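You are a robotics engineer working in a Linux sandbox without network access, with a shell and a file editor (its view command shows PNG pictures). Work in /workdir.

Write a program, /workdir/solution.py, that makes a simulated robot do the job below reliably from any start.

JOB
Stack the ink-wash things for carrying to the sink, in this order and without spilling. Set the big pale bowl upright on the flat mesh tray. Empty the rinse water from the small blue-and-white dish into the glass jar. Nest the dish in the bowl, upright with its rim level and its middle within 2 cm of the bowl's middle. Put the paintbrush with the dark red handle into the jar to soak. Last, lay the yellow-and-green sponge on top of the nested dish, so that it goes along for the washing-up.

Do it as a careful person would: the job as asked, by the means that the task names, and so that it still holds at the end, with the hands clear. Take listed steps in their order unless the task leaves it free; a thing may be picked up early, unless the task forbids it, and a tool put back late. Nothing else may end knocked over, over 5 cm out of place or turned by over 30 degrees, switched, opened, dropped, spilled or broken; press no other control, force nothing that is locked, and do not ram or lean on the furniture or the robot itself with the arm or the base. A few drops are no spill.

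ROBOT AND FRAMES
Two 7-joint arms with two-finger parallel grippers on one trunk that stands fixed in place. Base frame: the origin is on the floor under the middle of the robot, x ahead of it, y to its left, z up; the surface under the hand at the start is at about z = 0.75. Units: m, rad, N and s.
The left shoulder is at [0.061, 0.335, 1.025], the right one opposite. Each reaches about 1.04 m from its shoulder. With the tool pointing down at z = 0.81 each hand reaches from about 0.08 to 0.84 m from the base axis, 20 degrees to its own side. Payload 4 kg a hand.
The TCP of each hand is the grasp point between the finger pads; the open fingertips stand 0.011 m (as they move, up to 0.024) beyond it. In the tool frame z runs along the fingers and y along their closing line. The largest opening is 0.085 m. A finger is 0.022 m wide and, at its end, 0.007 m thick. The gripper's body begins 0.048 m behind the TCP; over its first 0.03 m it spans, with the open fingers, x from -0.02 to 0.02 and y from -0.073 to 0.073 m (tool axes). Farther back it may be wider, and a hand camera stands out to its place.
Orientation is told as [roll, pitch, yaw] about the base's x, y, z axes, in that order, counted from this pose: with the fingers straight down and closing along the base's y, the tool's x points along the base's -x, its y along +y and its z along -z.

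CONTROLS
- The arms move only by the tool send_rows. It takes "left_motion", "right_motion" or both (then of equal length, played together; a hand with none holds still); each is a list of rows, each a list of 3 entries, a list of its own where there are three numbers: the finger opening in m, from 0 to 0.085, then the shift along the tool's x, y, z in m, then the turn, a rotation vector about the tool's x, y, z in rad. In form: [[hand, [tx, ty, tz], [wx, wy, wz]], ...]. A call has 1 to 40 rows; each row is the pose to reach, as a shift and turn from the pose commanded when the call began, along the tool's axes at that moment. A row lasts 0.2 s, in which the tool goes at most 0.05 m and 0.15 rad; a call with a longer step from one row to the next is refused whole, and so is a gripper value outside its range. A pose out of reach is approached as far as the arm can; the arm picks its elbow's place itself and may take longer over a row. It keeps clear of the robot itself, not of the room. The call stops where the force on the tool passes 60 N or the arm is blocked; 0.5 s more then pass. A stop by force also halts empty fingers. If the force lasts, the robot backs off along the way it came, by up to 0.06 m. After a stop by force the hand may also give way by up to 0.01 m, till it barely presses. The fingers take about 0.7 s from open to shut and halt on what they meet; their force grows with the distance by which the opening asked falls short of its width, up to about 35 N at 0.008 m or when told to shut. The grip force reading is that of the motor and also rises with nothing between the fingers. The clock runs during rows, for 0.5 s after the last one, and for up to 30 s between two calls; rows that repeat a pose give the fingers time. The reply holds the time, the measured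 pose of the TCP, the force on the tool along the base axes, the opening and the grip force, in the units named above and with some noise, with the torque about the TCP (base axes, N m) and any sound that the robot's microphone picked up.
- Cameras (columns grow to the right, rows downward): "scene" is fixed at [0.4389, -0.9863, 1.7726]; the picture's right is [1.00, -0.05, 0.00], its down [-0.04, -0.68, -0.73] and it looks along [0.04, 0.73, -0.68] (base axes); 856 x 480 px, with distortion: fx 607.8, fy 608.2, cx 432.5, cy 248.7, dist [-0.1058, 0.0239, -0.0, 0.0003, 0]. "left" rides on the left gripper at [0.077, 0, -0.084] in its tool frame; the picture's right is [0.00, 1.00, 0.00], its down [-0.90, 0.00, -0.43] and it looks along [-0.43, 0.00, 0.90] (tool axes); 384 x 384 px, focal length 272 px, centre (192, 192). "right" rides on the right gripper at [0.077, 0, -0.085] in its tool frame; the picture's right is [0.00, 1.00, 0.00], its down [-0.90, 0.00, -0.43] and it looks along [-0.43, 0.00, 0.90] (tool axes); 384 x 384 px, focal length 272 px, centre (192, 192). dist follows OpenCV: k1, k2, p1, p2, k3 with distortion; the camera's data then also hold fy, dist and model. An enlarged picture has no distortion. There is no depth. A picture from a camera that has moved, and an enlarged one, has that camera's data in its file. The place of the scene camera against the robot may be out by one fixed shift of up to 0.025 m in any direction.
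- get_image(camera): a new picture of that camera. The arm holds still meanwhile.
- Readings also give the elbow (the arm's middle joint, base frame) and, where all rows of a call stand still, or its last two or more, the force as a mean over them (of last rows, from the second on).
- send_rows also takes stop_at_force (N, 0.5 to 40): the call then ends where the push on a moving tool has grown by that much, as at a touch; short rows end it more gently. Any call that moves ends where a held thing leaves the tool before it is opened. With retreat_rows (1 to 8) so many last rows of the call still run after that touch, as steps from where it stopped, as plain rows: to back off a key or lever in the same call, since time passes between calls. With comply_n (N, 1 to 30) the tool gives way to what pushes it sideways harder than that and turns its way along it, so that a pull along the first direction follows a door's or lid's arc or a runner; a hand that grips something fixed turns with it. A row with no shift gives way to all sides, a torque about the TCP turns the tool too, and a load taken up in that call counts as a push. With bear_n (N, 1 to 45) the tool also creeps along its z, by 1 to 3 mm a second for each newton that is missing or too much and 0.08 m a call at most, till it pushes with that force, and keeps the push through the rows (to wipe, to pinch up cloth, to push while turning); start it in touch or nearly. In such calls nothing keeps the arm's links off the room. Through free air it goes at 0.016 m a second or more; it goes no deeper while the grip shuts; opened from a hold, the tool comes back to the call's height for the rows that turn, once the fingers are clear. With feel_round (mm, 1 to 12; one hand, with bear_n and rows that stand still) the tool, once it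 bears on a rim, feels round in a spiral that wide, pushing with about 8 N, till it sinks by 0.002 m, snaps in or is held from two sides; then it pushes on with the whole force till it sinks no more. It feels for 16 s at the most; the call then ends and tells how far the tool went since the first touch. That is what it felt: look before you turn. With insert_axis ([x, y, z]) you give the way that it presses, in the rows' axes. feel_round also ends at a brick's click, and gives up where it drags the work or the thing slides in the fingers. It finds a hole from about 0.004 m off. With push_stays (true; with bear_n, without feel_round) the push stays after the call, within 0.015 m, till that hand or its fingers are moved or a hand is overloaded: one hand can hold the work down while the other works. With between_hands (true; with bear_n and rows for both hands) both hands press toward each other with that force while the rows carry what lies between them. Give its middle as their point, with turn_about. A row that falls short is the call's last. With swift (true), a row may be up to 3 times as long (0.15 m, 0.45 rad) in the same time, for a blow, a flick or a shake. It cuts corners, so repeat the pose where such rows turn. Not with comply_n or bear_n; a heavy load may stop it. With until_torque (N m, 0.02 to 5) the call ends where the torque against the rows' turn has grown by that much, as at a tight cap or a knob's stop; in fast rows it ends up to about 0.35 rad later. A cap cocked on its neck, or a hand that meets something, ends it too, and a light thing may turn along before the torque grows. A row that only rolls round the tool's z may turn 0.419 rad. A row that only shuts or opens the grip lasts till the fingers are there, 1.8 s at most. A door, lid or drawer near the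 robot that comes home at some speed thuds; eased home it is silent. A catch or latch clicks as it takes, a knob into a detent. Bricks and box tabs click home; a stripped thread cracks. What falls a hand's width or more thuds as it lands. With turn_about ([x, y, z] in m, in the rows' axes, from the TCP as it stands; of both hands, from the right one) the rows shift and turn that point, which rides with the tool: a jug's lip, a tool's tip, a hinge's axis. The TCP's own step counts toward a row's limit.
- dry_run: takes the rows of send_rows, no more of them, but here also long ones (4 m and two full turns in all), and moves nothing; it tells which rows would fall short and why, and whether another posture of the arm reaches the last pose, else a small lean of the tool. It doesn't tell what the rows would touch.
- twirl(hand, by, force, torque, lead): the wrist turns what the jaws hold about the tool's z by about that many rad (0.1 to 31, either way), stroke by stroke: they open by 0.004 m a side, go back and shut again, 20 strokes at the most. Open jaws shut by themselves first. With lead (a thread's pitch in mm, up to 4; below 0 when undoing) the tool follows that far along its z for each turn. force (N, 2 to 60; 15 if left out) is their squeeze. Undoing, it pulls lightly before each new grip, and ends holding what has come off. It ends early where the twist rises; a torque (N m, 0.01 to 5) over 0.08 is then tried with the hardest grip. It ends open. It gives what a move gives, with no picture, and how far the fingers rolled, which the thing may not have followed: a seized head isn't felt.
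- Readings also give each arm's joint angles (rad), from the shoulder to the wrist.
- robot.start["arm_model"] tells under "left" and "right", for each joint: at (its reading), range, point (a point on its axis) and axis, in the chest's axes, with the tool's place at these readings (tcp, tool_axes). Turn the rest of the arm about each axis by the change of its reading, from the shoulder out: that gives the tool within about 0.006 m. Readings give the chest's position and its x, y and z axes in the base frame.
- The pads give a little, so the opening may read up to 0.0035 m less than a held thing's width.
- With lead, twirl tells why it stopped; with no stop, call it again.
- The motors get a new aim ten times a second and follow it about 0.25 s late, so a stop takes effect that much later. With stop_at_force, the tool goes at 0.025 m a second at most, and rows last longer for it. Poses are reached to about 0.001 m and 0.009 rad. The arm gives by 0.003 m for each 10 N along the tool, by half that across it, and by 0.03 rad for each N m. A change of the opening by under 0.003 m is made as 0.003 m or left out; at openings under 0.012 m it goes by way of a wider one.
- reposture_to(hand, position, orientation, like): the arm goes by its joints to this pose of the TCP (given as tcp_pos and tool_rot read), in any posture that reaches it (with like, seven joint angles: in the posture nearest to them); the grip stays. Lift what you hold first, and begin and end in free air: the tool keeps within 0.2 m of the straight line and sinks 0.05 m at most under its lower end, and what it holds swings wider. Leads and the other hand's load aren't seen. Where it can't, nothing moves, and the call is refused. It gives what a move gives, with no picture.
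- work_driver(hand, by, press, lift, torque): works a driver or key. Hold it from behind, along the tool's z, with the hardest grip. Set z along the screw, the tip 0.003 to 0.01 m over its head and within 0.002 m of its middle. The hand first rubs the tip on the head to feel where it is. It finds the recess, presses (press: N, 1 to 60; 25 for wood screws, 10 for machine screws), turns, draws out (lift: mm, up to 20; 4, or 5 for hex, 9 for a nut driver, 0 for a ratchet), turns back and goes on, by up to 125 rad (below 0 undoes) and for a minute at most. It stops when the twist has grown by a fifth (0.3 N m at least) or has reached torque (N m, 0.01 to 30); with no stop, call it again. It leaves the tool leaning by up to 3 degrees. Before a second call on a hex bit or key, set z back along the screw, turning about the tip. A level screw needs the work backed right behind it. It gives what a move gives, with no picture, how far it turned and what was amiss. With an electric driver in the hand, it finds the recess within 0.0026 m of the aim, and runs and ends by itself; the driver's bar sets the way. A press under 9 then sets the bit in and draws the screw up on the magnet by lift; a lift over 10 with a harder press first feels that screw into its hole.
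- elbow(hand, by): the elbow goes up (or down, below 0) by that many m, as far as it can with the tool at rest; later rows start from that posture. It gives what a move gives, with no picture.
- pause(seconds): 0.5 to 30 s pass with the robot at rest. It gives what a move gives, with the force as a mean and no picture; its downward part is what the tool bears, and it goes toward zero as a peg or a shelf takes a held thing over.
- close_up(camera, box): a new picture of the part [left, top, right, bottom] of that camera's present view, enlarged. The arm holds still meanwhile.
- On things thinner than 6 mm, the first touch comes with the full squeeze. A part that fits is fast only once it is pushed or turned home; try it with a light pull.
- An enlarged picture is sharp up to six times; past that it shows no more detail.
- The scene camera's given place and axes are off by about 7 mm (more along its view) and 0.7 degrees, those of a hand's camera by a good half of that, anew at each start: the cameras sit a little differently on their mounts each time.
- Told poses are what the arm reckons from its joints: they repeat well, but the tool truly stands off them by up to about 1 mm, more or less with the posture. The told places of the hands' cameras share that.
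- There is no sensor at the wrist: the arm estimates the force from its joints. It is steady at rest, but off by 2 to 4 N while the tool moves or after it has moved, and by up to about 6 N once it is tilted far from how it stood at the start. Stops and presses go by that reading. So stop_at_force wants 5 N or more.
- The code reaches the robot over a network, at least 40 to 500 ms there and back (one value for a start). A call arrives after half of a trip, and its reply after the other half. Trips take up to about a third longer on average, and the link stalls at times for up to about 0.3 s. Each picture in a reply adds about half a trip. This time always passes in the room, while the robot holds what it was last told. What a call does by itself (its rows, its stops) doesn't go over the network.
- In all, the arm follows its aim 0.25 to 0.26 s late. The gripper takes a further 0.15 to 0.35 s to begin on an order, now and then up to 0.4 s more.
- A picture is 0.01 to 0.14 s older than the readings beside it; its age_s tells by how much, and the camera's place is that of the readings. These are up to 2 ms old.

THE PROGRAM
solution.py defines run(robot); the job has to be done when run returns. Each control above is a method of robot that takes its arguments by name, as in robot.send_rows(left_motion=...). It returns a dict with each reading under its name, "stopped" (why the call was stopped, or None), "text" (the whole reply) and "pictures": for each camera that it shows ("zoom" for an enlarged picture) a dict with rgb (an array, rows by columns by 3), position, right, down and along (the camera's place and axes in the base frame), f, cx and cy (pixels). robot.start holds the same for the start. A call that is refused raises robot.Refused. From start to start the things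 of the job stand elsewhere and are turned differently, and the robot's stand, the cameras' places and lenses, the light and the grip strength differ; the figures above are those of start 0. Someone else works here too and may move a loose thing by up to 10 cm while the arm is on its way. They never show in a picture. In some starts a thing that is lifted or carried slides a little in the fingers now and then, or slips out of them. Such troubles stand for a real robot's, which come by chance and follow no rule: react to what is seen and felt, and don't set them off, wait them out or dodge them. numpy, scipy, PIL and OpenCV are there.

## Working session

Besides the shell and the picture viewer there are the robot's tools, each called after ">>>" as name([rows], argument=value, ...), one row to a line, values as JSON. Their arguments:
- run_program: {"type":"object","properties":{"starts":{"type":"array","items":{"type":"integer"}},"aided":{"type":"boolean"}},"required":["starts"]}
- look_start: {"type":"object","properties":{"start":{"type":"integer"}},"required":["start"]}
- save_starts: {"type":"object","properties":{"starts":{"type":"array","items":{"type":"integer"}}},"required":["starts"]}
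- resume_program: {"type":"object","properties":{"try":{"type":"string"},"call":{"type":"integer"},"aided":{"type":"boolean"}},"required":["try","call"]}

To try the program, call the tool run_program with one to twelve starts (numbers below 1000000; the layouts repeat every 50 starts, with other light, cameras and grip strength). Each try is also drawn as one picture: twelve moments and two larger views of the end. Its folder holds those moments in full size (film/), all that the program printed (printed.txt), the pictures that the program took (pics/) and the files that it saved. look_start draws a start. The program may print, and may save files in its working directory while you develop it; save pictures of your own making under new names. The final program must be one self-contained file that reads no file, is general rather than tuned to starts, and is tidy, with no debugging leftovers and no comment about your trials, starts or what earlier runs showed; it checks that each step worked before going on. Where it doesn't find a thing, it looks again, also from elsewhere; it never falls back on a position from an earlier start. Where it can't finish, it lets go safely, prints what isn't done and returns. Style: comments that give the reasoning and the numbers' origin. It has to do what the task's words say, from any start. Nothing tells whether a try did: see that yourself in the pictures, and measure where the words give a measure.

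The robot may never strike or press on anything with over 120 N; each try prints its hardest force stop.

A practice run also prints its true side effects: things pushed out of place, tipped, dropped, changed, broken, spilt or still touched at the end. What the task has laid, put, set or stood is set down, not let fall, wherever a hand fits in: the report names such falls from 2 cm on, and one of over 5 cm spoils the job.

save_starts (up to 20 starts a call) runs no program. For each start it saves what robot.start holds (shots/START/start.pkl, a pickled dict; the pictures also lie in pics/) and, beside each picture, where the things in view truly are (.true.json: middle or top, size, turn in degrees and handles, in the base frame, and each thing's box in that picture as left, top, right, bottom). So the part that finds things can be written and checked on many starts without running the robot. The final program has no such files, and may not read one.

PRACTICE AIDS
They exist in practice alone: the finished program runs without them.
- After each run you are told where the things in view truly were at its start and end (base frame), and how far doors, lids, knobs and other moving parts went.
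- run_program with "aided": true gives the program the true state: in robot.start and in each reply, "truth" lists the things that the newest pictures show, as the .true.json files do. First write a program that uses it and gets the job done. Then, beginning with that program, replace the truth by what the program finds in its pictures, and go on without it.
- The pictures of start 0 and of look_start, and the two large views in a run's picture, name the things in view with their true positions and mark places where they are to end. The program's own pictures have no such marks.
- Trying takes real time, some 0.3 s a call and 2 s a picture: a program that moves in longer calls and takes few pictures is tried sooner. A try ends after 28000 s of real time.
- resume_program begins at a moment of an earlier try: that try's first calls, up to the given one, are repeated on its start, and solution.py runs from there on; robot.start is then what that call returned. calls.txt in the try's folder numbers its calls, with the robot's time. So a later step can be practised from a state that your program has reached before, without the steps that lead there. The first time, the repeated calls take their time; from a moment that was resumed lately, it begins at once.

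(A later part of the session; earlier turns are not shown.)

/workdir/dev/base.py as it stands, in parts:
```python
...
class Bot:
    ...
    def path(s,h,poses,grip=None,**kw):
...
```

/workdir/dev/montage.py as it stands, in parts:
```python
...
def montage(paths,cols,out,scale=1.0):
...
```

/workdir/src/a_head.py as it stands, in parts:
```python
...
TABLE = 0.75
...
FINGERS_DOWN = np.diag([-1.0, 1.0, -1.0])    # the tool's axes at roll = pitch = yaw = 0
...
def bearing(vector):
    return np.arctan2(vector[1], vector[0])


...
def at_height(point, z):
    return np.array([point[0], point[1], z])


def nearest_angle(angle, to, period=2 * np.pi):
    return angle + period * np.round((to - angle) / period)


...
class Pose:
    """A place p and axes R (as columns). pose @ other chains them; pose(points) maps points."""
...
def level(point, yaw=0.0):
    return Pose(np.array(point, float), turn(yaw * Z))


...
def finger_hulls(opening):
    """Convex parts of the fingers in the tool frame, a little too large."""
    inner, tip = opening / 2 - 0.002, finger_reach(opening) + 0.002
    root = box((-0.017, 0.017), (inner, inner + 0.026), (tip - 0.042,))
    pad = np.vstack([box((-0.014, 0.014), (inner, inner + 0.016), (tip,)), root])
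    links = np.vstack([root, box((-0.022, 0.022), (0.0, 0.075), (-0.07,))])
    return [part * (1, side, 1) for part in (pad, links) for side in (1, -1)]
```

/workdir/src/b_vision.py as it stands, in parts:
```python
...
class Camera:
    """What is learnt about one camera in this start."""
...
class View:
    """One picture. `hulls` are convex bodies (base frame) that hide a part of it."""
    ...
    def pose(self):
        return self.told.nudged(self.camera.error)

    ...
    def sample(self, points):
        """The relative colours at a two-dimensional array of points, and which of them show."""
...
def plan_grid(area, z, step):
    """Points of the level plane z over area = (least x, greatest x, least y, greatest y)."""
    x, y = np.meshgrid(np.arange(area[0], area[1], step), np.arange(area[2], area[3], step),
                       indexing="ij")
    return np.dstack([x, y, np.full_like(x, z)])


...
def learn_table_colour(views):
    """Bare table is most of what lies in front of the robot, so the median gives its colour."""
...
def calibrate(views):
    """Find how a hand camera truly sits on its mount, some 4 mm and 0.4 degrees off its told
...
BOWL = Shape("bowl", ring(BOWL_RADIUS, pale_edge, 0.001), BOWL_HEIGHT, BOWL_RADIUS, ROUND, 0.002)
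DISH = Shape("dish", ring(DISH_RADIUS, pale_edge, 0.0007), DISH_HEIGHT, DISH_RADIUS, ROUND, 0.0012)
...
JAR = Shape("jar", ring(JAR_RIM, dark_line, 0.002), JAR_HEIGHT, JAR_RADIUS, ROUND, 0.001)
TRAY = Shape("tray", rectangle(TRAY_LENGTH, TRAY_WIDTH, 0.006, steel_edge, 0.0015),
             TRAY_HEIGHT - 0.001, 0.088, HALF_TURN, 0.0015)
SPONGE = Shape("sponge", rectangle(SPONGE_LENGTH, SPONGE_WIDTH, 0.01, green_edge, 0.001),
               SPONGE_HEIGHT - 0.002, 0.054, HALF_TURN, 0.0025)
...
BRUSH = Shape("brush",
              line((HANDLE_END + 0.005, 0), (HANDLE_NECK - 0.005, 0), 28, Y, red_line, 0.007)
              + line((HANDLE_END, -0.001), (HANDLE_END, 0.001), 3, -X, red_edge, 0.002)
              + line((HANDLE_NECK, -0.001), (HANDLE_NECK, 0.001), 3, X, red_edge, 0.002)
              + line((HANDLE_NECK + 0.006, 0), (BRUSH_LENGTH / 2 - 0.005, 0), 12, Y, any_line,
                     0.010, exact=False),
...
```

```bash
cd /workdir && cat src/b_vision.py
```

```text
# ----------------------------------------------------------------------------------------------
# Pictures
# ----------------------------------------------------------------------------------------------
class Camera:
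    """What is learnt about one camera in this start."""

    def __init__(self):
        self.error = np.zeros(6)        # of its told place and axes, along its own axes
        self.table_colour = np.ones(3)  # colours are taken relative to it, which undoes the cast


class View:
    """One picture. `hulls` are convex bodies (base frame) that hide a part of it."""

    def __init__(self, picture, camera, hulls=()):
        self.camera = camera
        axes = np.column_stack([picture[name] for name in ("right", "down", "along")])
        self.told = Pose(np.array(picture["position"]), turn(turn_vector(axes)))
        self.focal = np.array([picture["f"], picture.get("fy", picture["f"])])
        self.centre = np.array([picture["cx"], picture["cy"]]) - 0.5   # pixel 0 spans 0 to 1
        self.distortion = picture.get("dist")
        # The offset keeps the grain of dark parts from counting as colour.
        self.rgb = cv2.GaussianBlur(picture["rgb"].astype(np.float32), (0, 0), 0.6) + 10
        self.free = np.zeros(self.rgb.shape[:2], np.uint8)
        self.free[2:-2, 2:-2] = 1
        for hull in hulls:
            corners = cv2.convexHull(np.round(self.project(hull)).astype(np.int32))
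            cv2.fillConvexPoly(self.free, corners, 0)

    @property
    def pose(self):
        return self.told.nudged(self.camera.error)

    def project(self, points):
        local = self.pose.inverse()(points)
        flat = local[..., :2] / np.maximum(local[..., 2:], 0.005)
        if self.distortion is not None:
            # The lens's tangential terms move a pixel by under 0.3; far out the series is void.
            r2 = np.minimum((flat ** 2).sum(-1, keepdims=True), 2.0)
            flat = flat * (1 + self.distortion[0] * r2 + self.distortion[1] * r2 ** 2)
        return np.clip(flat * self.focal + self.centre, -2e4, 2e4)

    def pixel_size(self, point):
        return np.linalg.norm(point - self.told.p) / self.focal[0]

    def sample(self, points):
        """The relative colours at a two-dimensional array of points, and which of them show."""
        pixels = self.project(points).astype(np.float32)
        colours = cv2.remap(self.rgb, pixels, None, cv2.INTER_LINEAR,
                            borderMode=cv2.BORDER_REPLICATE)
        seen = cv2.remap(self.free, pixels, None, cv2.INTER_NEAREST) > 0
        return colours / self.camera.table_colour.astype(np.float32), seen


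def plan_grid(area, z, step):
    """Points of the level plane z over area = (least x, greatest x, least y, greatest y)."""
    x, y = np.meshgrid(np.arange(area[0], area[1], step), np.arange(area[2], area[3], step),
                       indexing="ij")
    return np.dstack([x, y, np.full_like(x, z)])


def around(point, reach):
    return point[0] - reach, point[0] + reach, point[1] - reach, point[1] + reach


# The part of the table that the arms can work on, with room for a thing that is moved.
WORK_AREA = (0.15, 1.02, -0.56, 0.72)


def learn_table_colour(views):
    """Bare table is most of what lies in front of the robot, so the median gives its colour."""
    camera = views[0].camera
    samples = [view.sample(plan_grid((0.33, 0.75, -0.35, 0.55), TABLE, 0.005)) for view in views]
    colours = np.vstack([colours[seen] for colours, seen in samples])
    if len(colours) > 100:
        camera.table_colour = camera.table_colour * np.median(colours, axis=0)


def table_matches(first, second):
    """Pairs of points at which two views place the same mark on the table."""
    grid = plan_grid(WORK_AREA, TABLE + 0.001, 0.0012)     # most marks are on 1 mm cards
    plans, both = [], True
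    for view in (first, second):
        colours, seen = view.sample(grid)
        grey = np.log(colours.mean(-1))
        detail = cv2.GaussianBlur(grey, (0, 0), 1.2) - cv2.GaussianBlur(grey, (0, 0), 5)
        plans.append(np.clip(128 + 250 * detail, 0, 255).astype(np.uint8))
        both = both & seen
    mask = cv2.erode(both.astype(np.uint8), np.ones((25, 25), np.uint8))
    marks = cv2.goodFeaturesToTrack(plans[0], 250, 0.03, 8, mask=mask, blockSize=7)
    if marks is None:
        return np.zeros((0, 3)), np.zeros((0, 3))
    flow = dict(winSize=(17, 17), maxLevel=2)
    there, found, _ = cv2.calcOpticalFlowPyrLK(plans[0], plans[1], marks, None, **flow)
    back, _, _ = cv2.calcOpticalFlowPyrLK(plans[1], plans[0], there, None, **flow)
    good = (found[:, 0] > 0) & (np.linalg.norm(back - marks, axis=2)[:, 0] < 0.5)
    return [grid[0, 0] + 0.0012 * np.pad(cells[good, 0, ::-1], ((0, 0), (0, 1)))
            for cells in (marks, there)]


def calibrate(views):
    """Find how a hand camera truly sits on its mount, some 4 mm and 0.4 degrees off its told
    place: views from different sides must agree on where the marks on the table lie."""
    camera = views[0].camera
    likely = np.array([0.004] * 3 + [0.007] * 3)
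    for tolerance in (0.0015, 0.0005):
        pairs = [[(view, view.pose.inverse()(points))
                  for view, points in zip(pair, table_matches(*pair))]
                 for pair in itertools.combinations(views, 2)]

        def on_table(view, rays, error):
            pose = view.told.nudged(error)
            rays = rays @ pose.R.T
            return pose.p[:2] + rays[:, :2] * (TABLE + 0.001 - pose.p[2]) / rays[:, 2:]

        def misfit(scaled):
            gaps = [on_table(*a, scaled * likely) - on_table(*b, scaled * likely) for a, b in pairs]
            gaps = np.vstack(gaps) / tolerance
            # Marks above the table, glints and shadows disagree by far; they get little say.
            size = (gaps ** 2).sum(1, keepdims=True)
            return np.r_[(gaps / np.sqrt(1 + size / 2)).ravel(), scaled]

        camera.error = least_squares(misfit, camera.error / likely).x * likely


# ----------------------------------------------------------------------------------------------
# Outlines. A cue gets the colours inside, on and outside a supposed outline, and says how much
# they look like it; each is scaled so that a clear case gives 1 or more.
# ----------------------------------------------------------------------------------------------
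def contrast(a, b):
    return 2 * (a - b) / (a + b)


def brightness(colour):
    return (colour[..., 0] + colour[..., 1] + colour[..., 2]) / 3


def paleness(colour):
    """0 on the brown table and in its shadows, about 0.7 on white or grey."""
    return contrast(colour[..., 2], colour[..., 0])


def greenness(colour):
    """0 on the table, 0.3 on white, about 1 on the sponge's top."""
    return contrast(colour[..., 1], colour[..., 0])


def redness(colour):
    """About 0 on brown, white and grey, 0.8 on the brush's handle."""
    return contrast(colour[..., 0], colour[..., 1]) + contrast(colour[..., 2], colour[..., 1])


def unlikeness(a, b):
    return np.abs(contrast(brightness(a), brightness(b))) + np.abs(paleness(a) - paleness(b))


def pale_edge(inside, on, outside):
    return (contrast(inside[..., 2], outside[..., 2])
            + 0.5 * (paleness(inside) - paleness(outside))) / 0.45


def white_edge(inside, on, outside):
    """The dish's cream rim against the blue-grey bowl, or against anything darker."""
    return contrast(inside[..., 0], outside[..., 0]) / 0.15


def dark_line(inside, on, outside):
    return contrast(np.minimum(brightness(inside), brightness(outside)), brightness(on)) / 0.2


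def steel_edge(inside, on, outside):
    """Steel is greyer than the table, whether it mirrors light or dark; a shadow is not."""
    return (paleness(inside) - paleness(outside)) / 0.15


def green_edge(inside, on, outside):
    return (greenness(inside) - greenness(outside)) / 0.4


def red_line(inside, on, outside):
    return (redness(on) - np.maximum(redness(inside), redness(outside))) / 0.3


def red_edge(inside, on, outside):
    return (redness(inside) - redness(outside)) / 0.3


def any_line(inside, on, outside):
    return np.minimum(unlikeness(on, inside), unlikeness(on, outside)) / 0.3


@dataclass
class Stretch:
    """Points of an outline in the thing's own plane, with their outward normals. Colours are
    compared `gap` to either side, or 1.2 pixels where that is more."""
    points: np.ndarray
    normals: np.ndarray
    cue: object
    gap: float
    exact: bool = True      # whether the cue peaks sharply enough to measure by


def ring(radius, cue, gap):
    normals = np.array([heading(a) for a in np.linspace(0, 2 * np.pi, 72, endpoint=False)])
    return [Stretch(radius * normals, normals, cue, gap)]


def line(start, end, count, normal, cue, gap, exact=True):
    points = np.linspace((*start, 0), (*end, 0), count)
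    return [Stretch(points, np.tile(normal, (count, 1)), cue, gap, exact)]


def rectangle(length, width, corner, cue, gap):
    a, b = length / 2, width / 2
    return [stretch for s in (1, -1) for stretch in
            line((corner - a, s * b), (a - corner, s * b), 18, s * Y, cue, gap)
            + line((s * a, corner - b), (s * a, b - corner), 12, s * X, cue, gap)]


@dataclass
class Shape:
    """A thing's outline. Its frame lies in the middle of the outline with z up; the outline is
    `height` above what the thing stands on. `yaws` are the turns to try in a search, and
    `slack` is how far a true edge may lie off the ideal one."""
    name: str
    outline: list
    height: float
    radius: float
    yaws: np.ndarray
    slack: float


ROUND, HALF_TURN = np.zeros(1), np.radians(np.arange(0, 180, 5))
HANDLE_END, HANDLE_NECK = -BRUSH_LENGTH / 2, HANDLE_LENGTH - BRUSH_LENGTH / 2

# Bowl and dish are out of round by 1 mm and 0.5 mm in radius.
BOWL = Shape("bowl", ring(BOWL_RADIUS, pale_edge, 0.001), BOWL_HEIGHT, BOWL_RADIUS, ROUND, 0.002)
DISH = Shape("dish", ring(DISH_RADIUS, pale_edge, 0.0007), DISH_HEIGHT, DISH_RADIUS, ROUND, 0.0012)
DISH_IN_BOWL = Shape("dish", ring(DISH_RADIUS, white_edge, 0.0007), DISH_HEIGHT, DISH_RADIUS,
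                     ROUND, 0.0012)
JAR = Shape("jar", ring(JAR_RIM, dark_line, 0.002), JAR_HEIGHT, JAR_RADIUS, ROUND, 0.001)
TRAY = Shape("tray", rectangle(TRAY_LENGTH, TRAY_WIDTH, 0.006, steel_edge, 0.0015),
             TRAY_HEIGHT - 0.001, 0.088, HALF_TURN, 0.0015)
SPONGE = Shape("sponge", rectangle(SPONGE_LENGTH, SPONGE_WIDTH, 0.01, green_edge, 0.001),
               SPONGE_HEIGHT - 0.002, 0.054, HALF_TURN, 0.0025)
# The brush's x points to the bristles: the handle, its two ends, then ferrule and bristles.
BRUSH = Shape("brush",
              line((HANDLE_END + 0.005, 0), (HANDLE_NECK - 0.005, 0), 28, Y, red_line, 0.007)
              + line((HANDLE_END, -0.001), (HANDLE_END, 0.001), 3, -X, red_edge, 0.002)
              + line((HANDLE_NECK, -0.001), (HANDLE_NECK, 0.001), 3, X, red_edge, 0.002)
              + line((HANDLE_NECK + 0.006, 0), (BRUSH_LENGTH / 2 - 0.005, 0), 12, Y, any_line,
                     0.010, exact=False),
              HANDLE_RADIUS, BRUSH_LENGTH / 2, np.radians(np.arange(0, 360, 3)), 0.0015)


def search(view, shape, area, z, count=3):
    """The likeliest level poses of a shape at height z with its middle in `area`, best first."""
    step = 0.002
    border = int((shape.radius + 0.004) / step) + 1
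    grid = plan_grid(np.add(area, step * border * np.array([-1, 1, -1, 1])), z, step)
    colours, seen = view.sample(grid)
    if not seen.any():
        return []
    seen = cv2.erode(seen.astype(np.uint8), np.ones((5, 5), np.uint8)).astype(np.float32)
    rows, columns = seen.shape[0] - 2 * border, seen.shape[1] - 2 * border
    answers = {}

    def answer(stretch, normal):
        """The cue at every cell, for outlines that face this way (to the nearest 15 degrees)."""
        key = stretch.cue, round(bearing(normal) / (np.pi / 12)) % 24
        if key not in answers:
            dx, dy, _ = heading(key[1] * np.pi / 12) * max(stretch.gap, 0.003) / step
            inside, outside = (
                cv2.warpAffine(colours, np.float32([[1, 0, s * dy], [0, 1, s * dx]]),
                               seen.shape[::-1], borderMode=cv2.BORDER_REPLICATE) for s in (1, -1))
            cue = np.clip(stretch.cue(inside, colours, outside), -0.3, 1)
            # A line may pass between two cells; each takes on most of its neighbours' answer.
            answers[key] = seen * (0.7 * cv2.dilate(cue, np.ones((3, 3), np.uint8)) + 0.3 * cue)
        return answers[key]

    best, best_yaw = np.zeros((2, rows, columns), np.float32)
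    points = sum(len(stretch.points) for stretch in shape.outline)
    for yaw in shape.yaws:
        total, shown = np.zeros((2, rows, columns), np.float32)
        axes = turn(yaw * Z)
        for stretch in shape.outline:
            cells = np.round(stretch.points @ axes.T / step).astype(int) + border
            for (i, j, _), normal in zip(cells, stretch.normals @ axes.T):
                total += answer(stretch, normal)[i:i + rows, j:j + columns]
                shown += seen[i:i + rows, j:j + columns]
        score = total / (0.75 * shown + 0.25 * points)     # a hidden part counts a little against
        best_yaw[score > best] = yaw
        best = np.maximum(best, score)
    poses = []
    while len(poses) < count and best.max() > 0.3:
        i, j = np.unravel_index(best.argmax(), best.shape)
        poses.append(level(grid[i + border, j + border], best_yaw[i, j]))
        cv2.circle(best, (int(j), int(i)), int(0.025 / step), 0, -1)
    return poses


@dataclass
class Sighting:
    pose: Pose
    match: float      # the share of the outline in view that looks as it should
    shown: float      # the share of the outline that is in view

    @property
    def worth(self):
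        return self.match * (0.7 + 0.3 * self.shown)


def trace(view, stretch, pose, reach):
    """Look along each normal, up to `reach` either way, for where the cue peaks. Gives the
    peaks' offsets, their strengths, and which points are in view."""
    pixel = view.pixel_size(pose.p)
    step = min(0.0005, pixel / 2)
    gap = int(round(max(stretch.gap, 1.2 * pixel) / step))
    span = int(reach / step) + 1
    offsets = step * np.arange(-span - gap, span + gap + 1)
    points = stretch.points[:, None] + offsets[:, None] * stretch.normals[:, None]
    sideways = np.cross(stretch.normals, Z)[:, None] * min(0.001, pixel)
    samples = [view.sample(pose(points + side * sideways)) for side in (-1, 0, 1)]
    colours, seen = sum(colours for colours, _ in samples) / 3, samples[1][1]
    cue = stretch.cue(colours[:, :-2 * gap], colours[:, gap:-gap], colours[:, 2 * gap:])
    usable = seen[:, :-2 * gap] & seen[:, 2 * gap:]
    cue, offsets = np.where(usable, cue, -1), offsets[gap:-gap]
    # Of two like peaks the nearer wins; its place is the middle of its upper part.
    peak = (cue * (1 - 0.3 * (offsets / reach) ** 2)).argmax(1)
    strength = cue[np.arange(len(cue)), peak]
    close = np.abs(np.arange(len(offsets)) - peak[:, None]) <= gap + 1
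    weight = np.maximum(cue - 0.6 * strength[:, None], 1e-6) * close
    return weight @ offsets / weight.sum(1), strength, usable[:, span]


# How far a pose may be expected to differ from the first guess: x, y, z, and turns about them.
ON_TABLE = np.array([0.02, 0.02, 0, 0, 0, 0.3])


def fit(views, shape, guess, freedom=ON_TABLE, reaches=(0.007, 0.004, 0.003)):
    """Move a guessed pose till the shape's outline lies on the edges in the views."""
    free = freedom > 0
    scaled = np.zeros(free.sum())

    def pose_at(values):
        step = np.zeros(6)
        step[free] = values * freedom[free]
        return guess.nudged(step)

    for reach in reaches:
        pose, edges = pose_at(scaled), []
        for view, stretch in itertools.product(views, shape.outline):
            offset, strength, seen = trace(view, stretch, pose, reach)
            use = seen & (strength > 0.3)
            if stretch.exact and use.any():
                points, normals = stretch.points[use], stretch.normals[use]
                found = view.project(pose(points + offset[use, None] * normals))
                along = view.project(pose(points + 0.001 * np.cross(normals, Z)))
                along = along - view.project(pose(points))
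                across = along[:, ::-1] * (1, -1) / np.linalg.norm(along, axis=1, keepdims=True)
                weight = np.minimum(strength[use], 1) * view.pixel_size(pose.p) / shape.slack
                edges.append((view, points, found, across * weight[:, None]))

        def misfit(values):
            pose = pose_at(values)
            gaps = [((view.project(pose(points)) - found) * across).sum(1)
                    for view, points, found, across in edges]
            return np.concatenate(gaps + [values / 2])

        scaled = least_squares(misfit, scaled, loss="cauchy", max_nfev=15).x

    pose, good, shown = pose_at(scaled), [], []
    for view, stretch in itertools.product(views, shape.outline):
        offset, strength, seen = trace(view, stretch, pose, 0.004)
        slack = max(shape.slack, 0.7 * view.pixel_size(pose.p)) if stretch.exact else 1
        good.extend(seen * np.clip(strength, 0, 1) * (np.abs(offset) < slack))
        shown.extend(seen)
    return Sighting(pose, sum(good) / max(sum(shown), 1), float(np.mean(shown)))


def sightings(view, shape, area, floor=TABLE, count=3):
    """Where in `area` a thing that stands on `floor` may be, best first."""
    found = [fit([view], shape, pose) for pose in search(view, shape, area, floor + shape.height,
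                                                         count)]
    return sorted(found, key=lambda sighting: -sighting.worth)
```

```bash
cd /workdir && cat dev/tv.py dev/t1.py
```

```text
import sys,pickle,time,glob,numpy as np,cv2
sys.path.insert(0,'dev')
exec(open('src/a_head.py').read()+open('src/b_vision.py').read())
NAMES={'water bowl':BOWL,'mesh tray':TRAY,'ink dish':DISH,'water jar':JAR,'wash brush':BRUSH,'sponge':SPONGE}
def mk(e,cams):
    h=e['cam']; hulls=[]
    if h!='scene':
        st=e['state']; tool=Pose(np.array(st[h+'_tcp_pos']),Rotation.from_euler('xyz',st[h+'_tool_rot']).as_matrix()@FINGERS_DOWN)
        hulls=[tool(x) for x in finger_hulls(st[h+'_opening'])]
    return View(e['pic'],cams[h],hulls)
def load(run,cal=True):
    L=pickle.load(open(run+'/log.pkl','rb')); cams={c:Camera() for c in('left','right','scene')}
    V=[mk(e,cams) for e in L]
    for h in cams:
        vs=[v for v,e in zip(V,L) if e['cam']==h and e['tag'] in('start','survey')]
        learn_table_colour(vs)
        if h!='scene' and cal: calibrate(vs)
    return L,V,cams
def tyaw(t):
    if 'yaw' in t: return np.radians(t['yaw'])
    K=np.array(t['corners'])[:,:2]; e=max([K[1]-K[0],K[2]-K[1]],key=np.linalg.norm); return bearing(e)
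def err(s,t,sh):
    d=(s.pose.p-t['centre'])[:2]*1000
    dy=0 if len(sh.yaws)==1 else np.degrees(nearest_angle(s.pose.yaw-tyaw(t),0,2*np.pi if sh is BRUSH else np.pi))
    return d,dy
exec(open('dev/tv.py').read())
A={n:[] for n in NAMES}
for s in range(1,13):
    t0=time.time(); L,V,cams=load(f'runs/005_start{s}'); t1=time.time()
    out=f'{s} cal {t1-t0:.1f}s '+' '.join(str(np.round(cams[h].error*1000,1)) for h in('left','right'))+'\n   '
    for e,v in zip(L,V):
        if e['tag'] in NAMES:
            sh=NAMES[e['tag']]; t=e['truth'][e['tag']]
            S=sightings(v,sh,around(t['centre'],0.12))
            d,dy=err(S[0],t,sh); A[e['tag']].append([*d,dy])
            out+=f"{sh.name} {d[0]:.1f},{d[1]:.1f},{dy:.0f} m{S[0].match:.2f}/{S[1].worth if len(S)>1 else 0:.2f} | "
    print(out,f'{time.time()-t1:.1f}s')
for n,a in A.items(): print(n,np.round(np.mean(a,0),2),np.round(np.std(a,0),2))
```

```bash
cd /workdir && cat dev/base.py dev/ex3.py
```

```text
import numpy as np, pickle, time
from scipy.spatial.transform import Rotation as Rot
R0=np.diag([-1.,1,-1])
def rpy2R(r): return Rot.from_euler('xyz',r).as_matrix()@R0
def rv(v): return Rot.from_rotvec(v).as_matrix()
SH={'left':np.array([0.06,0.33,1.025]),'right':np.array([0.06,-0.33,1.025])}
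def az(h,p): return np.arctan2(p[1]-SH[h][1],p[0]-SH[h][0])
def midyaw(h,p): return az(h,p)+(np.pi if h=='left' else -np.pi)
def near(a,ref,per=2*np.pi): return a+per*np.round((ref-a)/per)
class Bot:
    def __init__(s,robot):
        s.r=robot; s.last=robot.start; s.grip={h:min(0.085,robot.start[h+'_opening']) for h in('left','right')}; s.log=[]; s.truth={}
        s.ang={h:np.array(robot.start[h+'_tool_rot']) for h in s.grip}
        for h,sg in(('left',-1),('right',1)):
            s.ang[h][2]=near(s.ang[h][2],midyaw(h,robot.start[h+'_tcp_pos'])+sg*robot.start[h+'_joint angles'][6])
        s.upd(robot.start)
    def upd(s,rep):
        if 'left_tcp_pos' in rep: s.last=rep
        if rep.get('pictures'):
          for t in rep.get('truth') or []:
            if 'centre' in t: s.truth[t['name']]=t
        return rep
    def pose(s,h): return np.array(s.last[h+'_tcp_pos']),rpy2R(s.last[h+'_tool_rot'])
    def rows(s,h,poses,grip=None):
        p0,Ra=s.pose(h)
        if grip is not None: s.grip[h]=grip
        return [[s.grip[h],(Ra.T@(p-p0)).tolist(),Rot.from_matrix(Ra.T@rpy2R(a)).as_rotvec().tolist()] for p,a in poses]
    def path(s,h,poses,grip=None,**kw):
        for i in range(0,len(poses),40):
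            rep=s.upd(s.r.send_rows(**{h+'_motion':s.rows(h,poses[i:i+40],grip)},**kw))
            s.ang[h]=np.array(poses[i:i+40][-1][1])
            extra=[l for l in rep['text'].split('\n') if not l.startswith(('left_','right_','chest','t:','left joints','right joints'))]
            if extra: print('   TEXT',extra)
            if rep['stopped']: print('   STOP',rep['stopped']); break
        p,a=poses[-1]; q,Rb=s.pose(h)
        print(h,np.round(p,3),np.round(a,2),'err',np.round(q-p,4),round(float(np.linalg.norm(Rot.from_matrix(rpy2R(a)@Rb.T).as_rotvec())),3),'J',np.round(s.last[h+'_joint angles'],2),'F',s.last[h+'_wrist_force'],'op',s.last[h+'_opening'],s.last[h+'_grip_force'],'t',s.last['t'])
        return rep
    def move(s,h,p,a=None,grip=None,step=0.04,turn=0.12,ease=False,**kw):
        p0,Ra=s.pose(h); p=np.array(p,float); a0=s.ang[h]
        a=a0 if a is None else np.array(a,float)
        n=max(np.linalg.norm(p-p0)/step,np.abs(a-a0).sum()/turn)
        n=max(1,int(np.ceil(n*(1.5 if ease else 1))))
        u=np.arange(1,n+1)/n
        if ease: u=u*u*(3-2*u)
        return s.path(h,[(p0+(p-p0)*k,a0+(a-a0)*k) for k in u],grip,**kw)
    def fingers(s,h,g,n=3):
        s.grip[h]=g
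        rep=s.upd(s.r.send_rows(**{h+'_motion':[[g,[0,0,0],[0,0,0]]]*n}))
        print(h,'fingers',g,'->',rep[h+'_opening'],rep[h+'_grip_force'],'F',rep[h+'_wrist_force'],rep[h+'_torque'],rep[h+'_tcp_pos'],rep['stopped'])
    def shot(s,cam,box=None,tag=''):
        rep=s.r.get_image(camera=cam) if box is None else s.r.close_up(camera=cam,box=[int(b) for b in box])
        s.upd(rep)
        pic=rep['pictures']['zoom' if box is not None else cam]
        s.log.append(dict(tag=tag,cam=cam,box=box,pic=pic,state={k:v for k,v in s.last.items() if k not in('pictures','text','arm_model','truth')},truth=dict(s.truth)))
        return pic,rep
    def zoom(s,P,size,tag=''):
        pic=s.r.start['pictures']['scene'] if 'scene' in s.r.start['pictures'] else s.shot('scene')[0]
        uv,z=proj(pic,P); r=pic['f']*size/z/2
        H,W=pic['rgb'].shape[:2]
        return s.shot('scene',[max(0,uv[0]-r),max(0,uv[1]-r),min(W,uv[0]+r),min(H,uv[1]+r)],tag)
    def tell(s,n):
        t=s.truth[n]; print('   truth',n,t['centre'],'yaw',t.get('yaw'),'tilt',t.get('tilt'),t.get('foot_top_z'),{k:v for k,v in t.items() if k not in('name','centre','yaw','tilt','foot_top_z','size','box')})
    def save(s,name='log.pkl'): pickle.dump(s.log,open(name,'wb'))
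def proj(pic,P):
    d=np.array(P)-pic['position']; z=d@pic['along']
    return np.array([pic['cx']+pic['f']*(d@pic['right'])/z,pic['cy']+pic['f']*(d@pic['down'])/z]),z
PROF=np.array([(0.0375,0),(0.036,-0.009),(0.033,-0.019),(0.029,-0.024),(0.022,-0.027),(0,-0.027)])
def lip_height(th,ahead,clear=0.006):
    a=np.linspace(0,np.pi,40); rim=0.0335*np.stack([np.cos(a),np.sin(a),0*a],1)
    u=np.linspace(0,len(PROF)-1,40); pr=np.stack([np.interp(u,range(len(PROF)),PROF[:,k]) for k in(0,1)],1)
    for h in np.arange(0.04,0.007,-0.0005):
        q=rim-[ahead,0,h]
        x=q[:,0]*np.cos(th)-q[:,2]*np.sin(th)+0.0375; z=q[:,0]*np.sin(th)+q[:,2]*np.cos(th)
        r=np.hypot(x,q[:,1])
        if np.hypot(r[:,None]-pr[:,0],z[:,None]-pr[:,1]).min()<clear: break
    return h
def run(robot):
    b=Bot(robot); T=b.truth
    try: job(b,T)
    finally: b.save()
def job(b,T):
    b.move('right',[0.42,-0.36,1.1],[0,0.3,-np.pi])
    c=np.array(T['water bowl']['centre']); tr=np.array(T['mesh tray']['centre'])
    yaw=np.pi; roll=0.2
    ang=[roll,0,yaw]; R=rpy2R(ang); z=R[:,2]
    out=-np.array([z[0],z[1],0]); out/=np.linalg.norm(out)
    g=np.array([c[0],c[1],0.801])+out*0.0765+z*0.008
    b.move('left',g-z*0.1,ang,grip=0.04)
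    b.move('left',g,step=0.02)
    b.fingers('left',0.0)
    b.move('left',g+[0,0,0.04],step=0.02)
    b.shot('left',tag='bowl held'); b.tell('water bowl')
    off=b.pose('left')[0]-np.array(T['water bowl']['centre'])
    b.move('left',[tr[0]+off[0],tr[1]+off[1],g[2]+0.04],ease=True)
    b.move('left',[tr[0]+off[0],tr[1]+off[1],g[2]],step=0.004,stop_at_force=5)
    b.fingers('left',0.03)
    b.move('left',b.pose('left')[0]-z*0.07)
    b.move('left',[0.4,0.45,1.0],[0,0,np.pi],grip=0.085)
    spot=c.copy(); spot[1]=min(spot[1],tr[1]-0.22)
    # dish
    c=np.array(T['ink dish']['centre']); jar=np.array(T['water jar']['centre'])
    lam=0.45
    yaw=az('right',jar)-np.pi/2
    g=np.array([c[0],c[1],0.773])
    ya=near(np.arctan2(*(jar-c)[1::-1])+np.pi/2,-2.2,np.pi)
    ya=near(np.arctan2(*(jar-c)[1::-1])+np.pi/4,-2.2,np.pi/2)
    b.move('right',g+[0,0,0.14],[0,lam,ya])
    b.move('right',g+[0,0,0.035])
    b.move('right',g,step=0.01)
    b.fingers('right',0.06)
    b.move('right',g+[0,0,0.11],step=0.02,ease=True)
    b.shot('right',tag='dish held'); b.tell('ink dish')
    d=-np.array([np.cos(yaw),np.sin(yaw),0])
    def at(th):
        ahead=np.interp(th,[0.9,1.5],[0.010,0.0])
        lip=np.array([jar[0],jar[1],0.845+lip_height(th,ahead)])+d*ahead
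        arm=0.0375*(d*np.cos(th)-np.array([0,0,1])*np.sin(th))+0.004*(np.array([0,0,1])*np.cos(th)+d*np.sin(th))
        return lip-arm,np.array([0,lam-th,yaw])
    print([(round(t,1),round(lip_height(t,0.01),4)) for t in np.arange(0,1.8,0.2)])
    b.move('right',at(0)[0]+[0,0,0.005],at(0)[1],step=0.02,ease=True)
    b.move('right',*at(0))
    b.shot('right',tag='dish over'); b.tell('ink dish')
    for a0,a1 in [(0,0.5),(0.5,0.75),(0.75,1.0),(1.0,1.25),(1.25,1.8)]:
        b.path('right',[at(t) for t in np.arange(a0+0.05,a1+0.01,0.05)])
        b.zoom(jar+[0,0,0.04],0.17,'pour'); b.tell('ink dish')
        b.shot('right',tag='pouring')
    b.upd(b.r.pause(seconds=1.5))
    b.path('right',[at(t) for t in np.linspace(1.7,0,15)])
    b.shot('right',tag='dish empty'); b.tell('ink dish')
    b.move('right',[spot[0],spot[1],0.885],[0,lam,-2.0])
    b.move('right',[spot[0],spot[1],0.79])
    b.move('right',[spot[0],spot[1],0.76],step=0.004,stop_at_force=5)
    b.fingers('right',0.085)
    b.move('right',[spot[0],spot[1],0.9])
    b.move('right',[0.4,-0.3,1.05])
    b.zoom(jar+[0,0,0.0],0.2,'after'); b.tell('ink dish')
    # nest
    g=np.array([spot[0],spot[1],0.773])
    b.move('left',g+[0,0,0.1],[0,0.1,np.pi])
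    b.move('left',g,step=0.02); b.fingers('left',0.06)
    b.move('left',g+[0,0,0.085]); b.shot('left',tag='dish held'); b.tell('ink dish')
    b.move('left',[tr[0],tr[1],0.858]); b.shot('left',tag='dish over bowl')
    b.move('left',[tr[0],tr[1],0.78],step=0.004,stop_at_force=5)
    b.zoom(tr+[0,0,0.04],0.25,'nest')
    b.fingers('left',0.085)
    b.move('left',[tr[0],tr[1],0.93]); b.shot('left',tag='nested'); b.tell('ink dish'); b.tell('water bowl')
    # brush
    c=np.array(T['wash brush']['centre']); by=np.radians(T['wash brush']['yaw'])
    u=np.array([np.cos(by),np.sin(by),0])
    g=c-u*0.035
    yaw=near(by+np.pi,midyaw('right',g)); al=0.3
    z=rpy2R([0,al,yaw])[:,2]
    b.move('right',g+[0,0,0.17],[0,al,yaw],grip=0.03); b.shot('right',tag='brush pre')
    g[2]=0.754
    b.move('right',g-z*0.04)
    b.move('right',g-z*0.012,step=0.004,stop_at_force=6)
    b.move('right',b.pose('right')[0]+[0,0,0.002])
    b.fingers('right',0.0); b.shot('right',tag='brush gripped');b.tell('wash brush')
    R=b.pose('right')[1]; tip=R.T@(c+u*0.095-b.pose('right')[0]); print('tip in hand',tip)
    b.move('right',b.pose('right')[0]+[0,0,0.2]); b.shot('right',tag='brush held');b.tell('wash brush')
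    yaw=az('right',jar)-np.pi/2; d=-np.array([np.cos(yaw),np.sin(yaw),0])
    ang=[0,al-1.22,yaw]; R=rpy2R(ang)
    b.move('right',np.array([jar[0],jar[1],0.87])-R@tip,ang); b.shot('right',tag='brush over');b.tell('wash brush')
    b.move('right',np.array([jar[0],jar[1],0.84])-R@tip-d*0.012)
    b.move('right',np.array([jar[0],jar[1],0.762])+d*0.018-R@tip,step=0.01); b.shot('right',tag='brush in');b.tell('wash brush')
    b.zoom(jar+[0,0,0.06],0.28,'brush in')
    b.fingers('right',0.04)
    b.zoom(jar+[0,0,0.06],0.28,'brush free');b.tell('wash brush')
    b.move('right',b.pose('right')[0]-R[:,2]*0.08); b.shot('right',tag='brush left');b.tell('wash brush')
    b.move('right',b.pose('right')[0]+[0,0,0.12])
    # sponge
    c=np.array(T['sponge']['centre']); K=np.array(T['sponge']['corners']); e=[K[1]-K[0],K[2]-K[1]]; e=max(e,key=np.linalg.norm)
    yaw=near(np.arctan2(e[1],e[0]),midyaw('right',c),np.pi)
    a=az('right',c); lean=0.3
    R=rv(np.array([np.sin(a),-np.cos(a),0])*lean)@rpy2R([0,0,yaw]); ang=Rot.from_matrix(R@R0).as_euler('xyz'); ang[2]=near(ang[2],yaw)
    b.move('right',[0.6,-0.2,1.08],ang,grip=0.085)
    g=c+[0,0,0.008]
    b.move('right',g-R[:,2]*0.12,ang); b.shot('right',tag='sponge pre')
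    b.move('right',g,step=0.02)
    for o in (0.06,0.055,0.05): b.fingers('right',o)
    b.shot('right',tag='sponge gripped'); b.tell('sponge')
    b.move('right',g+[0,0,0.04]-R[:,2]*0.02); b.shot('right',tag='sponge held'); b.tell('sponge')
    b.move('right',[0.62,0.05,0.85],[ang[0],ang[1],ang[2]])
    b.move('right',[spot[0],spot[1],0.80],[0,0,-np.pi/2])
    b.move('right',[spot[0],spot[1],0.75],step=0.004,stop_at_force=5); b.shot('right',tag='sponge down'); b.tell('sponge')
    b.fingers('right',0.085); b.move('right',[spot[0],spot[1],0.9]); b.shot('right',tag='sponge relay'); b.tell('sponge')
    b.move('right',[0.55,-0.3,1.1])
    c=np.array(T['sponge']['centre']); g=c+[0,0,0.008]
    b.move('left',g+[0,0,0.12],[0,0,np.pi/2]); b.move('left',g,step=0.02); b.fingers('left',0.052)
    b.move('left',g+[0,0,0.09]); b.move('left',[tr[0],tr[1],0.865]); b.shot('left',tag='sponge over')
    b.move('left',[tr[0],tr[1],0.8],step=0.004,stop_at_force=5); b.zoom(tr+[0,0,0.04],0.25,'sponge on'); b.tell('sponge')
    b.fingers('left',0.075); b.move('left',[tr[0],tr[1],0.95]); b.shot('left',tag='end'); b.tell('sponge'); b.tell('ink dish')
```

```bash
cd /workdir && cat dev/ex4.py dev/montage.py dev/show.py && python dev/t1.py
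```

```text
def run(robot):
    b=Bot(robot); T=b.truth
    for c in ('left','right','scene'):
        b.log.append(dict(tag='start',cam=c,box=None,pic=robot.start['pictures'][c],state={k:v for k,v in robot.start.items() if k not in('pictures','text','arm_model','truth')},truth=dict(T)))
    try: job(b,T)
    finally: b.save()
def job(b,T):
    rng=np.random.default_rng(int(b.r.start['left_tcp_pos'][0]*1e4))
    def view(h,cam,pitch,yaw,tag):
        a=[0,pitch,yaw]; p=np.array(cam)-rpy2R(a)@[0.077,0,-0.084]
        b.move(h,p,a,step=0.048,turn=0.145); b.shot(h,tag=tag)
    view('left',[0.5,0.27,1.2],0.44,np.pi/2,'survey')
    view('left',[0.62,0.2,1.15],0.44,np.pi*0.85,'survey')
    view('left',[0.54,0.37,1.2],0.1,np.pi,'survey')
    view('right',[0.55,-0.25,1.2],0.44,-np.pi/2,'survey')
    view('right',[0.66,-0.22,1.2],0.44,-np.pi,'survey')
    view('right',[0.52,-0.22,1.2],0.1,-np.pi*1.1,'survey')
    def close(h,n,z,pitch=0.44,dy=0):
        c=np.array(T[n]['centre']); c[2]=z; c[:2]+=rng.uniform(-0.015,0.015,2)
        view(h,c,pitch,midyaw(h,c)+dy,n)
    close('left','mesh tray',1.0,dy=0.0,pitch=0.3); close('left','water bowl',1.03,pitch=0.3)
    b.move('left',[0.4,0.45,1.05])
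    close('right','water jar',1.05,dy=0.8); close('right','ink dish',0.99,dy=0.8)
    close('right','wash brush',1.0,dy=0.2); close('right','sponge',0.98)
    b.shot('scene',tag='end')
import sys,cv2,numpy as np
def montage(paths,cols,out,scale=1.0):
    ims=[cv2.imread(p) if isinstance(p,str) else p for p in paths]
    ims=[cv2.resize(i,None,fx=scale,fy=scale,interpolation=cv2.INTER_AREA if scale<1 else cv2.INTER_CUBIC) for i in ims]
    h=max(i.shape[0] for i in ims);w=max(i.shape[1] for i in ims)
    rows=(len(ims)+cols-1)//cols
    M=np.zeros((rows*h,cols*w,3),np.uint8)
    for k,i in enumerate(ims):
        M[k//cols*h:k//cols*h+i.shape[0],k%cols*w:k%cols*w+i.shape[1]]=i
    cv2.imwrite(out,M)
if __name__=='__main__':
    montage(sys.argv[4:],int(sys.argv[2]),sys.argv[1],float(sys.argv[3]))
import sys,pickle,cv2,numpy as np
sys.path.insert(0,'dev')
from montage import montage
L=pickle.load(open(sys.argv[1]+'/log.pkl','rb'))
cam=sys.argv[2]; cols=int(sys.argv[3]); sc=float(sys.argv[4]); tags=sys.argv[5:]
ims=[]
for e in L:
    if (cam=='all' or e['cam']==cam or (cam=='hand' and e['cam']!='scene')) and (not tags or any(e['tag'].startswith(t) for t in tags)):
        im=e['pic']['rgb'][:,:,::-1].copy()
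        if e['cam']=='scene': im=im[:,150:-150].copy()
        cv2.putText(im,e['tag'],(5,20),0,0.6,(0,255,0),1); ims.append(im)
montage(ims,cols,'dev/m1.png',sc)
1 cal 6.9s [-2.7 -0.9  3.7 -4.6 -4.2 -0.4] [-0.  -0.5  6.2  1.7  0.8 -1.9]
   tray 3.0,0.6,-0 m0.50/0.45 | bowl 1.9,-1.1,0 m1.00/0.27 | jar 79.1,-81.6,0 m0.40/0.01 | dish -1.0,0.5,0 m0.88/0.22 | brush 0.2,0.7,0 m0.93/0.76 | sponge -0.4,0.3,0 m1.00/0.48 |  1.1s
2 cal 6.9s [-3.2 -5.2  3.5 -5.8 13.1 -5.7] [-4.3  0.  -2.7  1.9 -0.8 -1.7]
   tray 0.6,0.3,1 m0.98/0.63 | bowl -12.3,-48.6,0 m0.20/0.17 | jar 0.7,0.5,0 m0.49/0.39 | dish 0.8,-0.0,0 m1.00/0.24 | brush 3.2,-2.3,1 m0.89/0.70 | sponge 0.7,-0.2,0 m0.92/0.46 |  1.5s
3 cal 7.9s [-0.1  2.  -2.   0.6  3.2  1.4] [ -0.7   1.2 -10.2  -1.8  -4.4  -5.5]
   tray 0.9,0.1,-0 m0.50/0.43 | bowl -0.2,-0.8,0 m0.99/0.17 | jar -0.1,-0.7,0 m1.00/0.24 | dish 0.6,-0.2,0 m1.00/0.22 | brush 1.5,0.6,-0 m0.97/0.77 | sponge 0.5,0.3,-0 m1.00/0.48 |  1.5s
4 cal 9.2s [-3.4  1.2  0.1  1.8  0.3 -3.9] [-2.7 -5.8 -6.3 -0.6 -0.1  3.7]
   tray 1.5,1.1,0 m0.50/0.39 |  0.2s
5 cal 6.6s [-1.8  4.   2.7  4.3  7.8 -5.1] [-3.7  2.5 -8.5 -8.3 -1.6 -5.3]
   tray 0.2,0.2,1 m0.67/0.54 | bowl 0.0,1.5,0 m0.96/0.11 | jar -1.6,0.2,0 m0.65/0.08 | dish -0.5,-0.5,0 m1.00/0.19 | brush -1.2,0.9,-0 m0.98/0.77 | sponge 0.2,0.3,-0 m0.88/0.48 |  1.2s
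6 cal 6.9s [1.3 0.1 6.  5.2 6.2 0.6] [-3.5 -1.4  8.1  8.6  7.6  1.2]
   tray -0.6,0.3,0 m0.73/0.46 | bowl -0.4,0.9,0 m1.00/0.17 | jar -0.5,0.2,0 m0.64/0.16 | dish -0.4,0.1,0 m0.98/0.12 | brush -0.8,1.3,-0 m0.98/0.85 | sponge -0.1,0.1,-0 m1.00/0.50 |  1.2s
7 cal 6.6s [ 0.4  2.6 -2.7 -2.  -8.1  3.7] [ 2.   4.1  5.6  5.5  5.  -6.4]
   tray 1.3,-1.1,0 m0.58/0.49 | bowl 0.3,-0.5,0 m1.00/0.15 | jar -56.4,107.0,0 m0.02/0.00 | dish -3.6,-1.5,0 m0.90/0.90 | brush -2.2,-2.0,0 m0.92/0.76 | sponge -2.5,1.1,0 m0.99/0.49 |  1.0s
8 cal 6.4s [ 2.1  0.5 -3.3  2.6  1.6  3.2] [ 6.1  0.8 -4.7  0.4 -1.6 -1. ]
   tray 3.0,-1.5,-1 m0.50/0.48 | bowl 1.6,-1.6,0 m0.49/0.15 | jar -0.5,-0.9,0 m0.81/0.00 | dish 0.4,-0.3,0 m0.95/0.17 | brush 0.2,0.2,-1 m0.95/0.77 | sponge -0.5,-0.6,1 m1.00/0.48 |  1.1s
9 cal 6.6s [-0.9 -2.  -0.5 -0.  -3.6  5.4] [ 0.3  2.5 -0.5 -4.5  1.2  2.4]
   tray 0.8,0.1,-0 m0.70/0.59 | bowl 0.5,0.4,0 m1.00/0.23 | jar -0.1,0.2,0 m0.62/0.29 | dish -0.1,0.1,0 m0.93/0.27 | brush 0.9,0.9,-1 m0.98/0.76 | sponge 0.5,0.2,0 m1.00/0.51 |  1.2s
10 cal 7.9s [-3.   3.   9.1 -0.5  0.1  0.4] [-5.2 -0.6  4.8  5.  -6.7 -0.9]
   tray 0.0,1.3,-0 m0.63/0.47 | bowl 0.1,1.6,0 m0.95/0.17 | jar 0.1,0.0,0 m0.94/0.00 | dish 0.2,0.2,0 m0.93/0.16 | brush 1.0,-1.8,1 m0.96/0.79 | sponge 0.5,-0.5,0 m0.98/0.49 |  1.1s
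11 cal 6.5s [-5.8  1.5 -1.   1.2  5.3 -2.5] [ 3.3  3.8  2.7  6.1 -7.3 -0.7]
   tray 0.7,0.9,0 m0.50/0.49 | bowl 0.2,0.1,0 m0.99/0.20 | jar 1.1,-1.0,0 m1.00/0.00 | dish 0.5,-0.8,0 m0.89/0.16 | brush 0.5,-2.7,-0 m0.95/0.88 | sponge -0.2,-1.1,-0 m0.82/0.45 |  1.2s
12 cal 6.9s [-3.3 -0.1 -3.4 -0.   5.8 -2.5] [ 4.1 -2.6  0.6  2.8 -0.1 -8.5]
   tray 1.6,0.2,1 m0.50/0.42 | bowl 0.7,-0.2,0 m0.96/0.19 | jar -0.5,-1.2,0 m0.46/0.01 | dish -0.1,-1.5,0 m0.95/0.33 | brush -1.8,0.5,-0 m0.90/0.70 | sponge -0.3,-0.2,-1 m0.96/0.49 |  1.2s
water bowl [-0.68 -4.39  0.  ] [ 3.73 14.01  0.  ]
mesh tray [1.09 0.2  0.05] [1.04 0.78 0.42]
ink dish [-0.3  -0.37  0.  ] [1.15 0.65 0.  ]
water jar [1.95 2.08 0.  ] [29.23 40.53  0.  ]
wash brush [ 0.14 -0.33 -0.07] [1.49 1.46 0.59]
sponge [-0.13 -0.03 -0.01] [0.83 0.57 0.41]
```

```bash
cd /workdir && cat > dev/tv.py <<'EOF'
import sys,pickle,time,glob,os,numpy as np,cv2
sys.path.insert(0,'dev')
from montage import montage
exec(open('src/a_head.py').read()+open('src/b_vision.py').read())
NAMES={'water bowl':BOWL,'mesh tray':TRAY,'ink dish':DISH,'water jar':JAR,'wash brush':BRUSH,'sponge':SPONGE}
def mk(e,cams):
    h=e['cam']; hulls=[]
    if h!='scene':
        st=e['state']; tool=Pose(np.array(st[h+'_tcp_pos']),Rotation.from_euler('xyz',st[h+'_tool_rot']).as_matrix()@FINGERS_DOWN)
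        hulls=[tool(x) for x in finger_hulls(st[h+'_opening'])]
    return View(e['pic'],cams[h],hulls)
def load(run,cal=True,cache=True):
    L=pickle.load(open(run+'/log.pkl','rb')); cams={c:Camera() for c in('left','right','scene')}
    V=[mk(e,cams) for e in L]
    cf='/tmp/cal_'+os.path.basename(run)+'.pkl'
    C=pickle.load(open(cf,'rb')) if cache and os.path.exists(cf) else {}
    for h in cams:
        vs=[v for v,e in zip(V,L) if e['cam']==h and e['tag'] in('start','survey')] or [v for v,e in zip(V,L) if e['cam']==h]
        if not vs: continue
        learn_table_colour(vs)
        if h!='scene' and cal:
            if h in C: cams[h].error=C[h]
            else: calibrate(vs); C[h]=cams[h].error
    if cal: pickle.dump(C,open(cf,'wb'))
    return L,V,cams
def tyaw(t):
    if 'yaw' in t: return np.radians(t['yaw'])
    if 'corners' not in t: return 0.
    K=np.array(t['corners'])[:,:2]; e=max([K[1]-K[0],K[2]-K[1]],key=np.linalg.norm); return bearing(e)
def err(s,t,sh):
    d=(s.pose.p-t['centre'])[:2]*1000
    dy=0 if len(sh.yaws)==1 else np.degrees(nearest_angle(s.pose.yaw-tyaw(t),0,2*np.pi if sh is BRUSH else np.pi))
    return d,dy
def rect(v,pose,half=(0.1,0.1),step=0.0005,gain=None):
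    g=plan_grid((-half[1],half[1],-half[0],half[0]),0,step)[...,[1,0,2]]*(1,-1,1)
    c,seen=v.sample(pose(g)); c=c*v.camera.table_colour-10
    if gain: c=c*gain
    c[~seen]*=0.5
    return np.clip(c,0,255).astype(np.uint8)[:,:,::-1].copy()
def draw(im,sh,half,step,col=(0,255,0)):
    for st in sh.outline:
        for p in st.points: im[int((half[1]-p[1])/step),int((p[0]+half[0])/step)]=col
    return im
EOF
cat > dev/t2.py <<'EOF'
exec(open('dev/tv.py').read())
n=sys.argv[1]; sh=NAMES[n]; half=eval(sys.argv[2]); step=float(sys.argv[3]); cols=int(sys.argv[4])
ims=[]
for s in range(1,13):
    L,V,cams=load(f'runs/005_start{s}')
    for e,v in zip(L,V):
        if e['tag']==n:
            t=e['truth'][n]; pose=level(at_height(t['centre'],TABLE+sh.height),tyaw(t))
            im=draw(rect(v,pose,half,step),sh,half,step); cv2.putText(im,str(s),(3,15),0,0.5,(0,255,255)); ims.append(im)
montage(ims,cols,'dev/m1.png')
EOF
python dev/t2.py "mesh tray" "(0.095,0.065)" 0.0005 4
```

```text
(no output)
```

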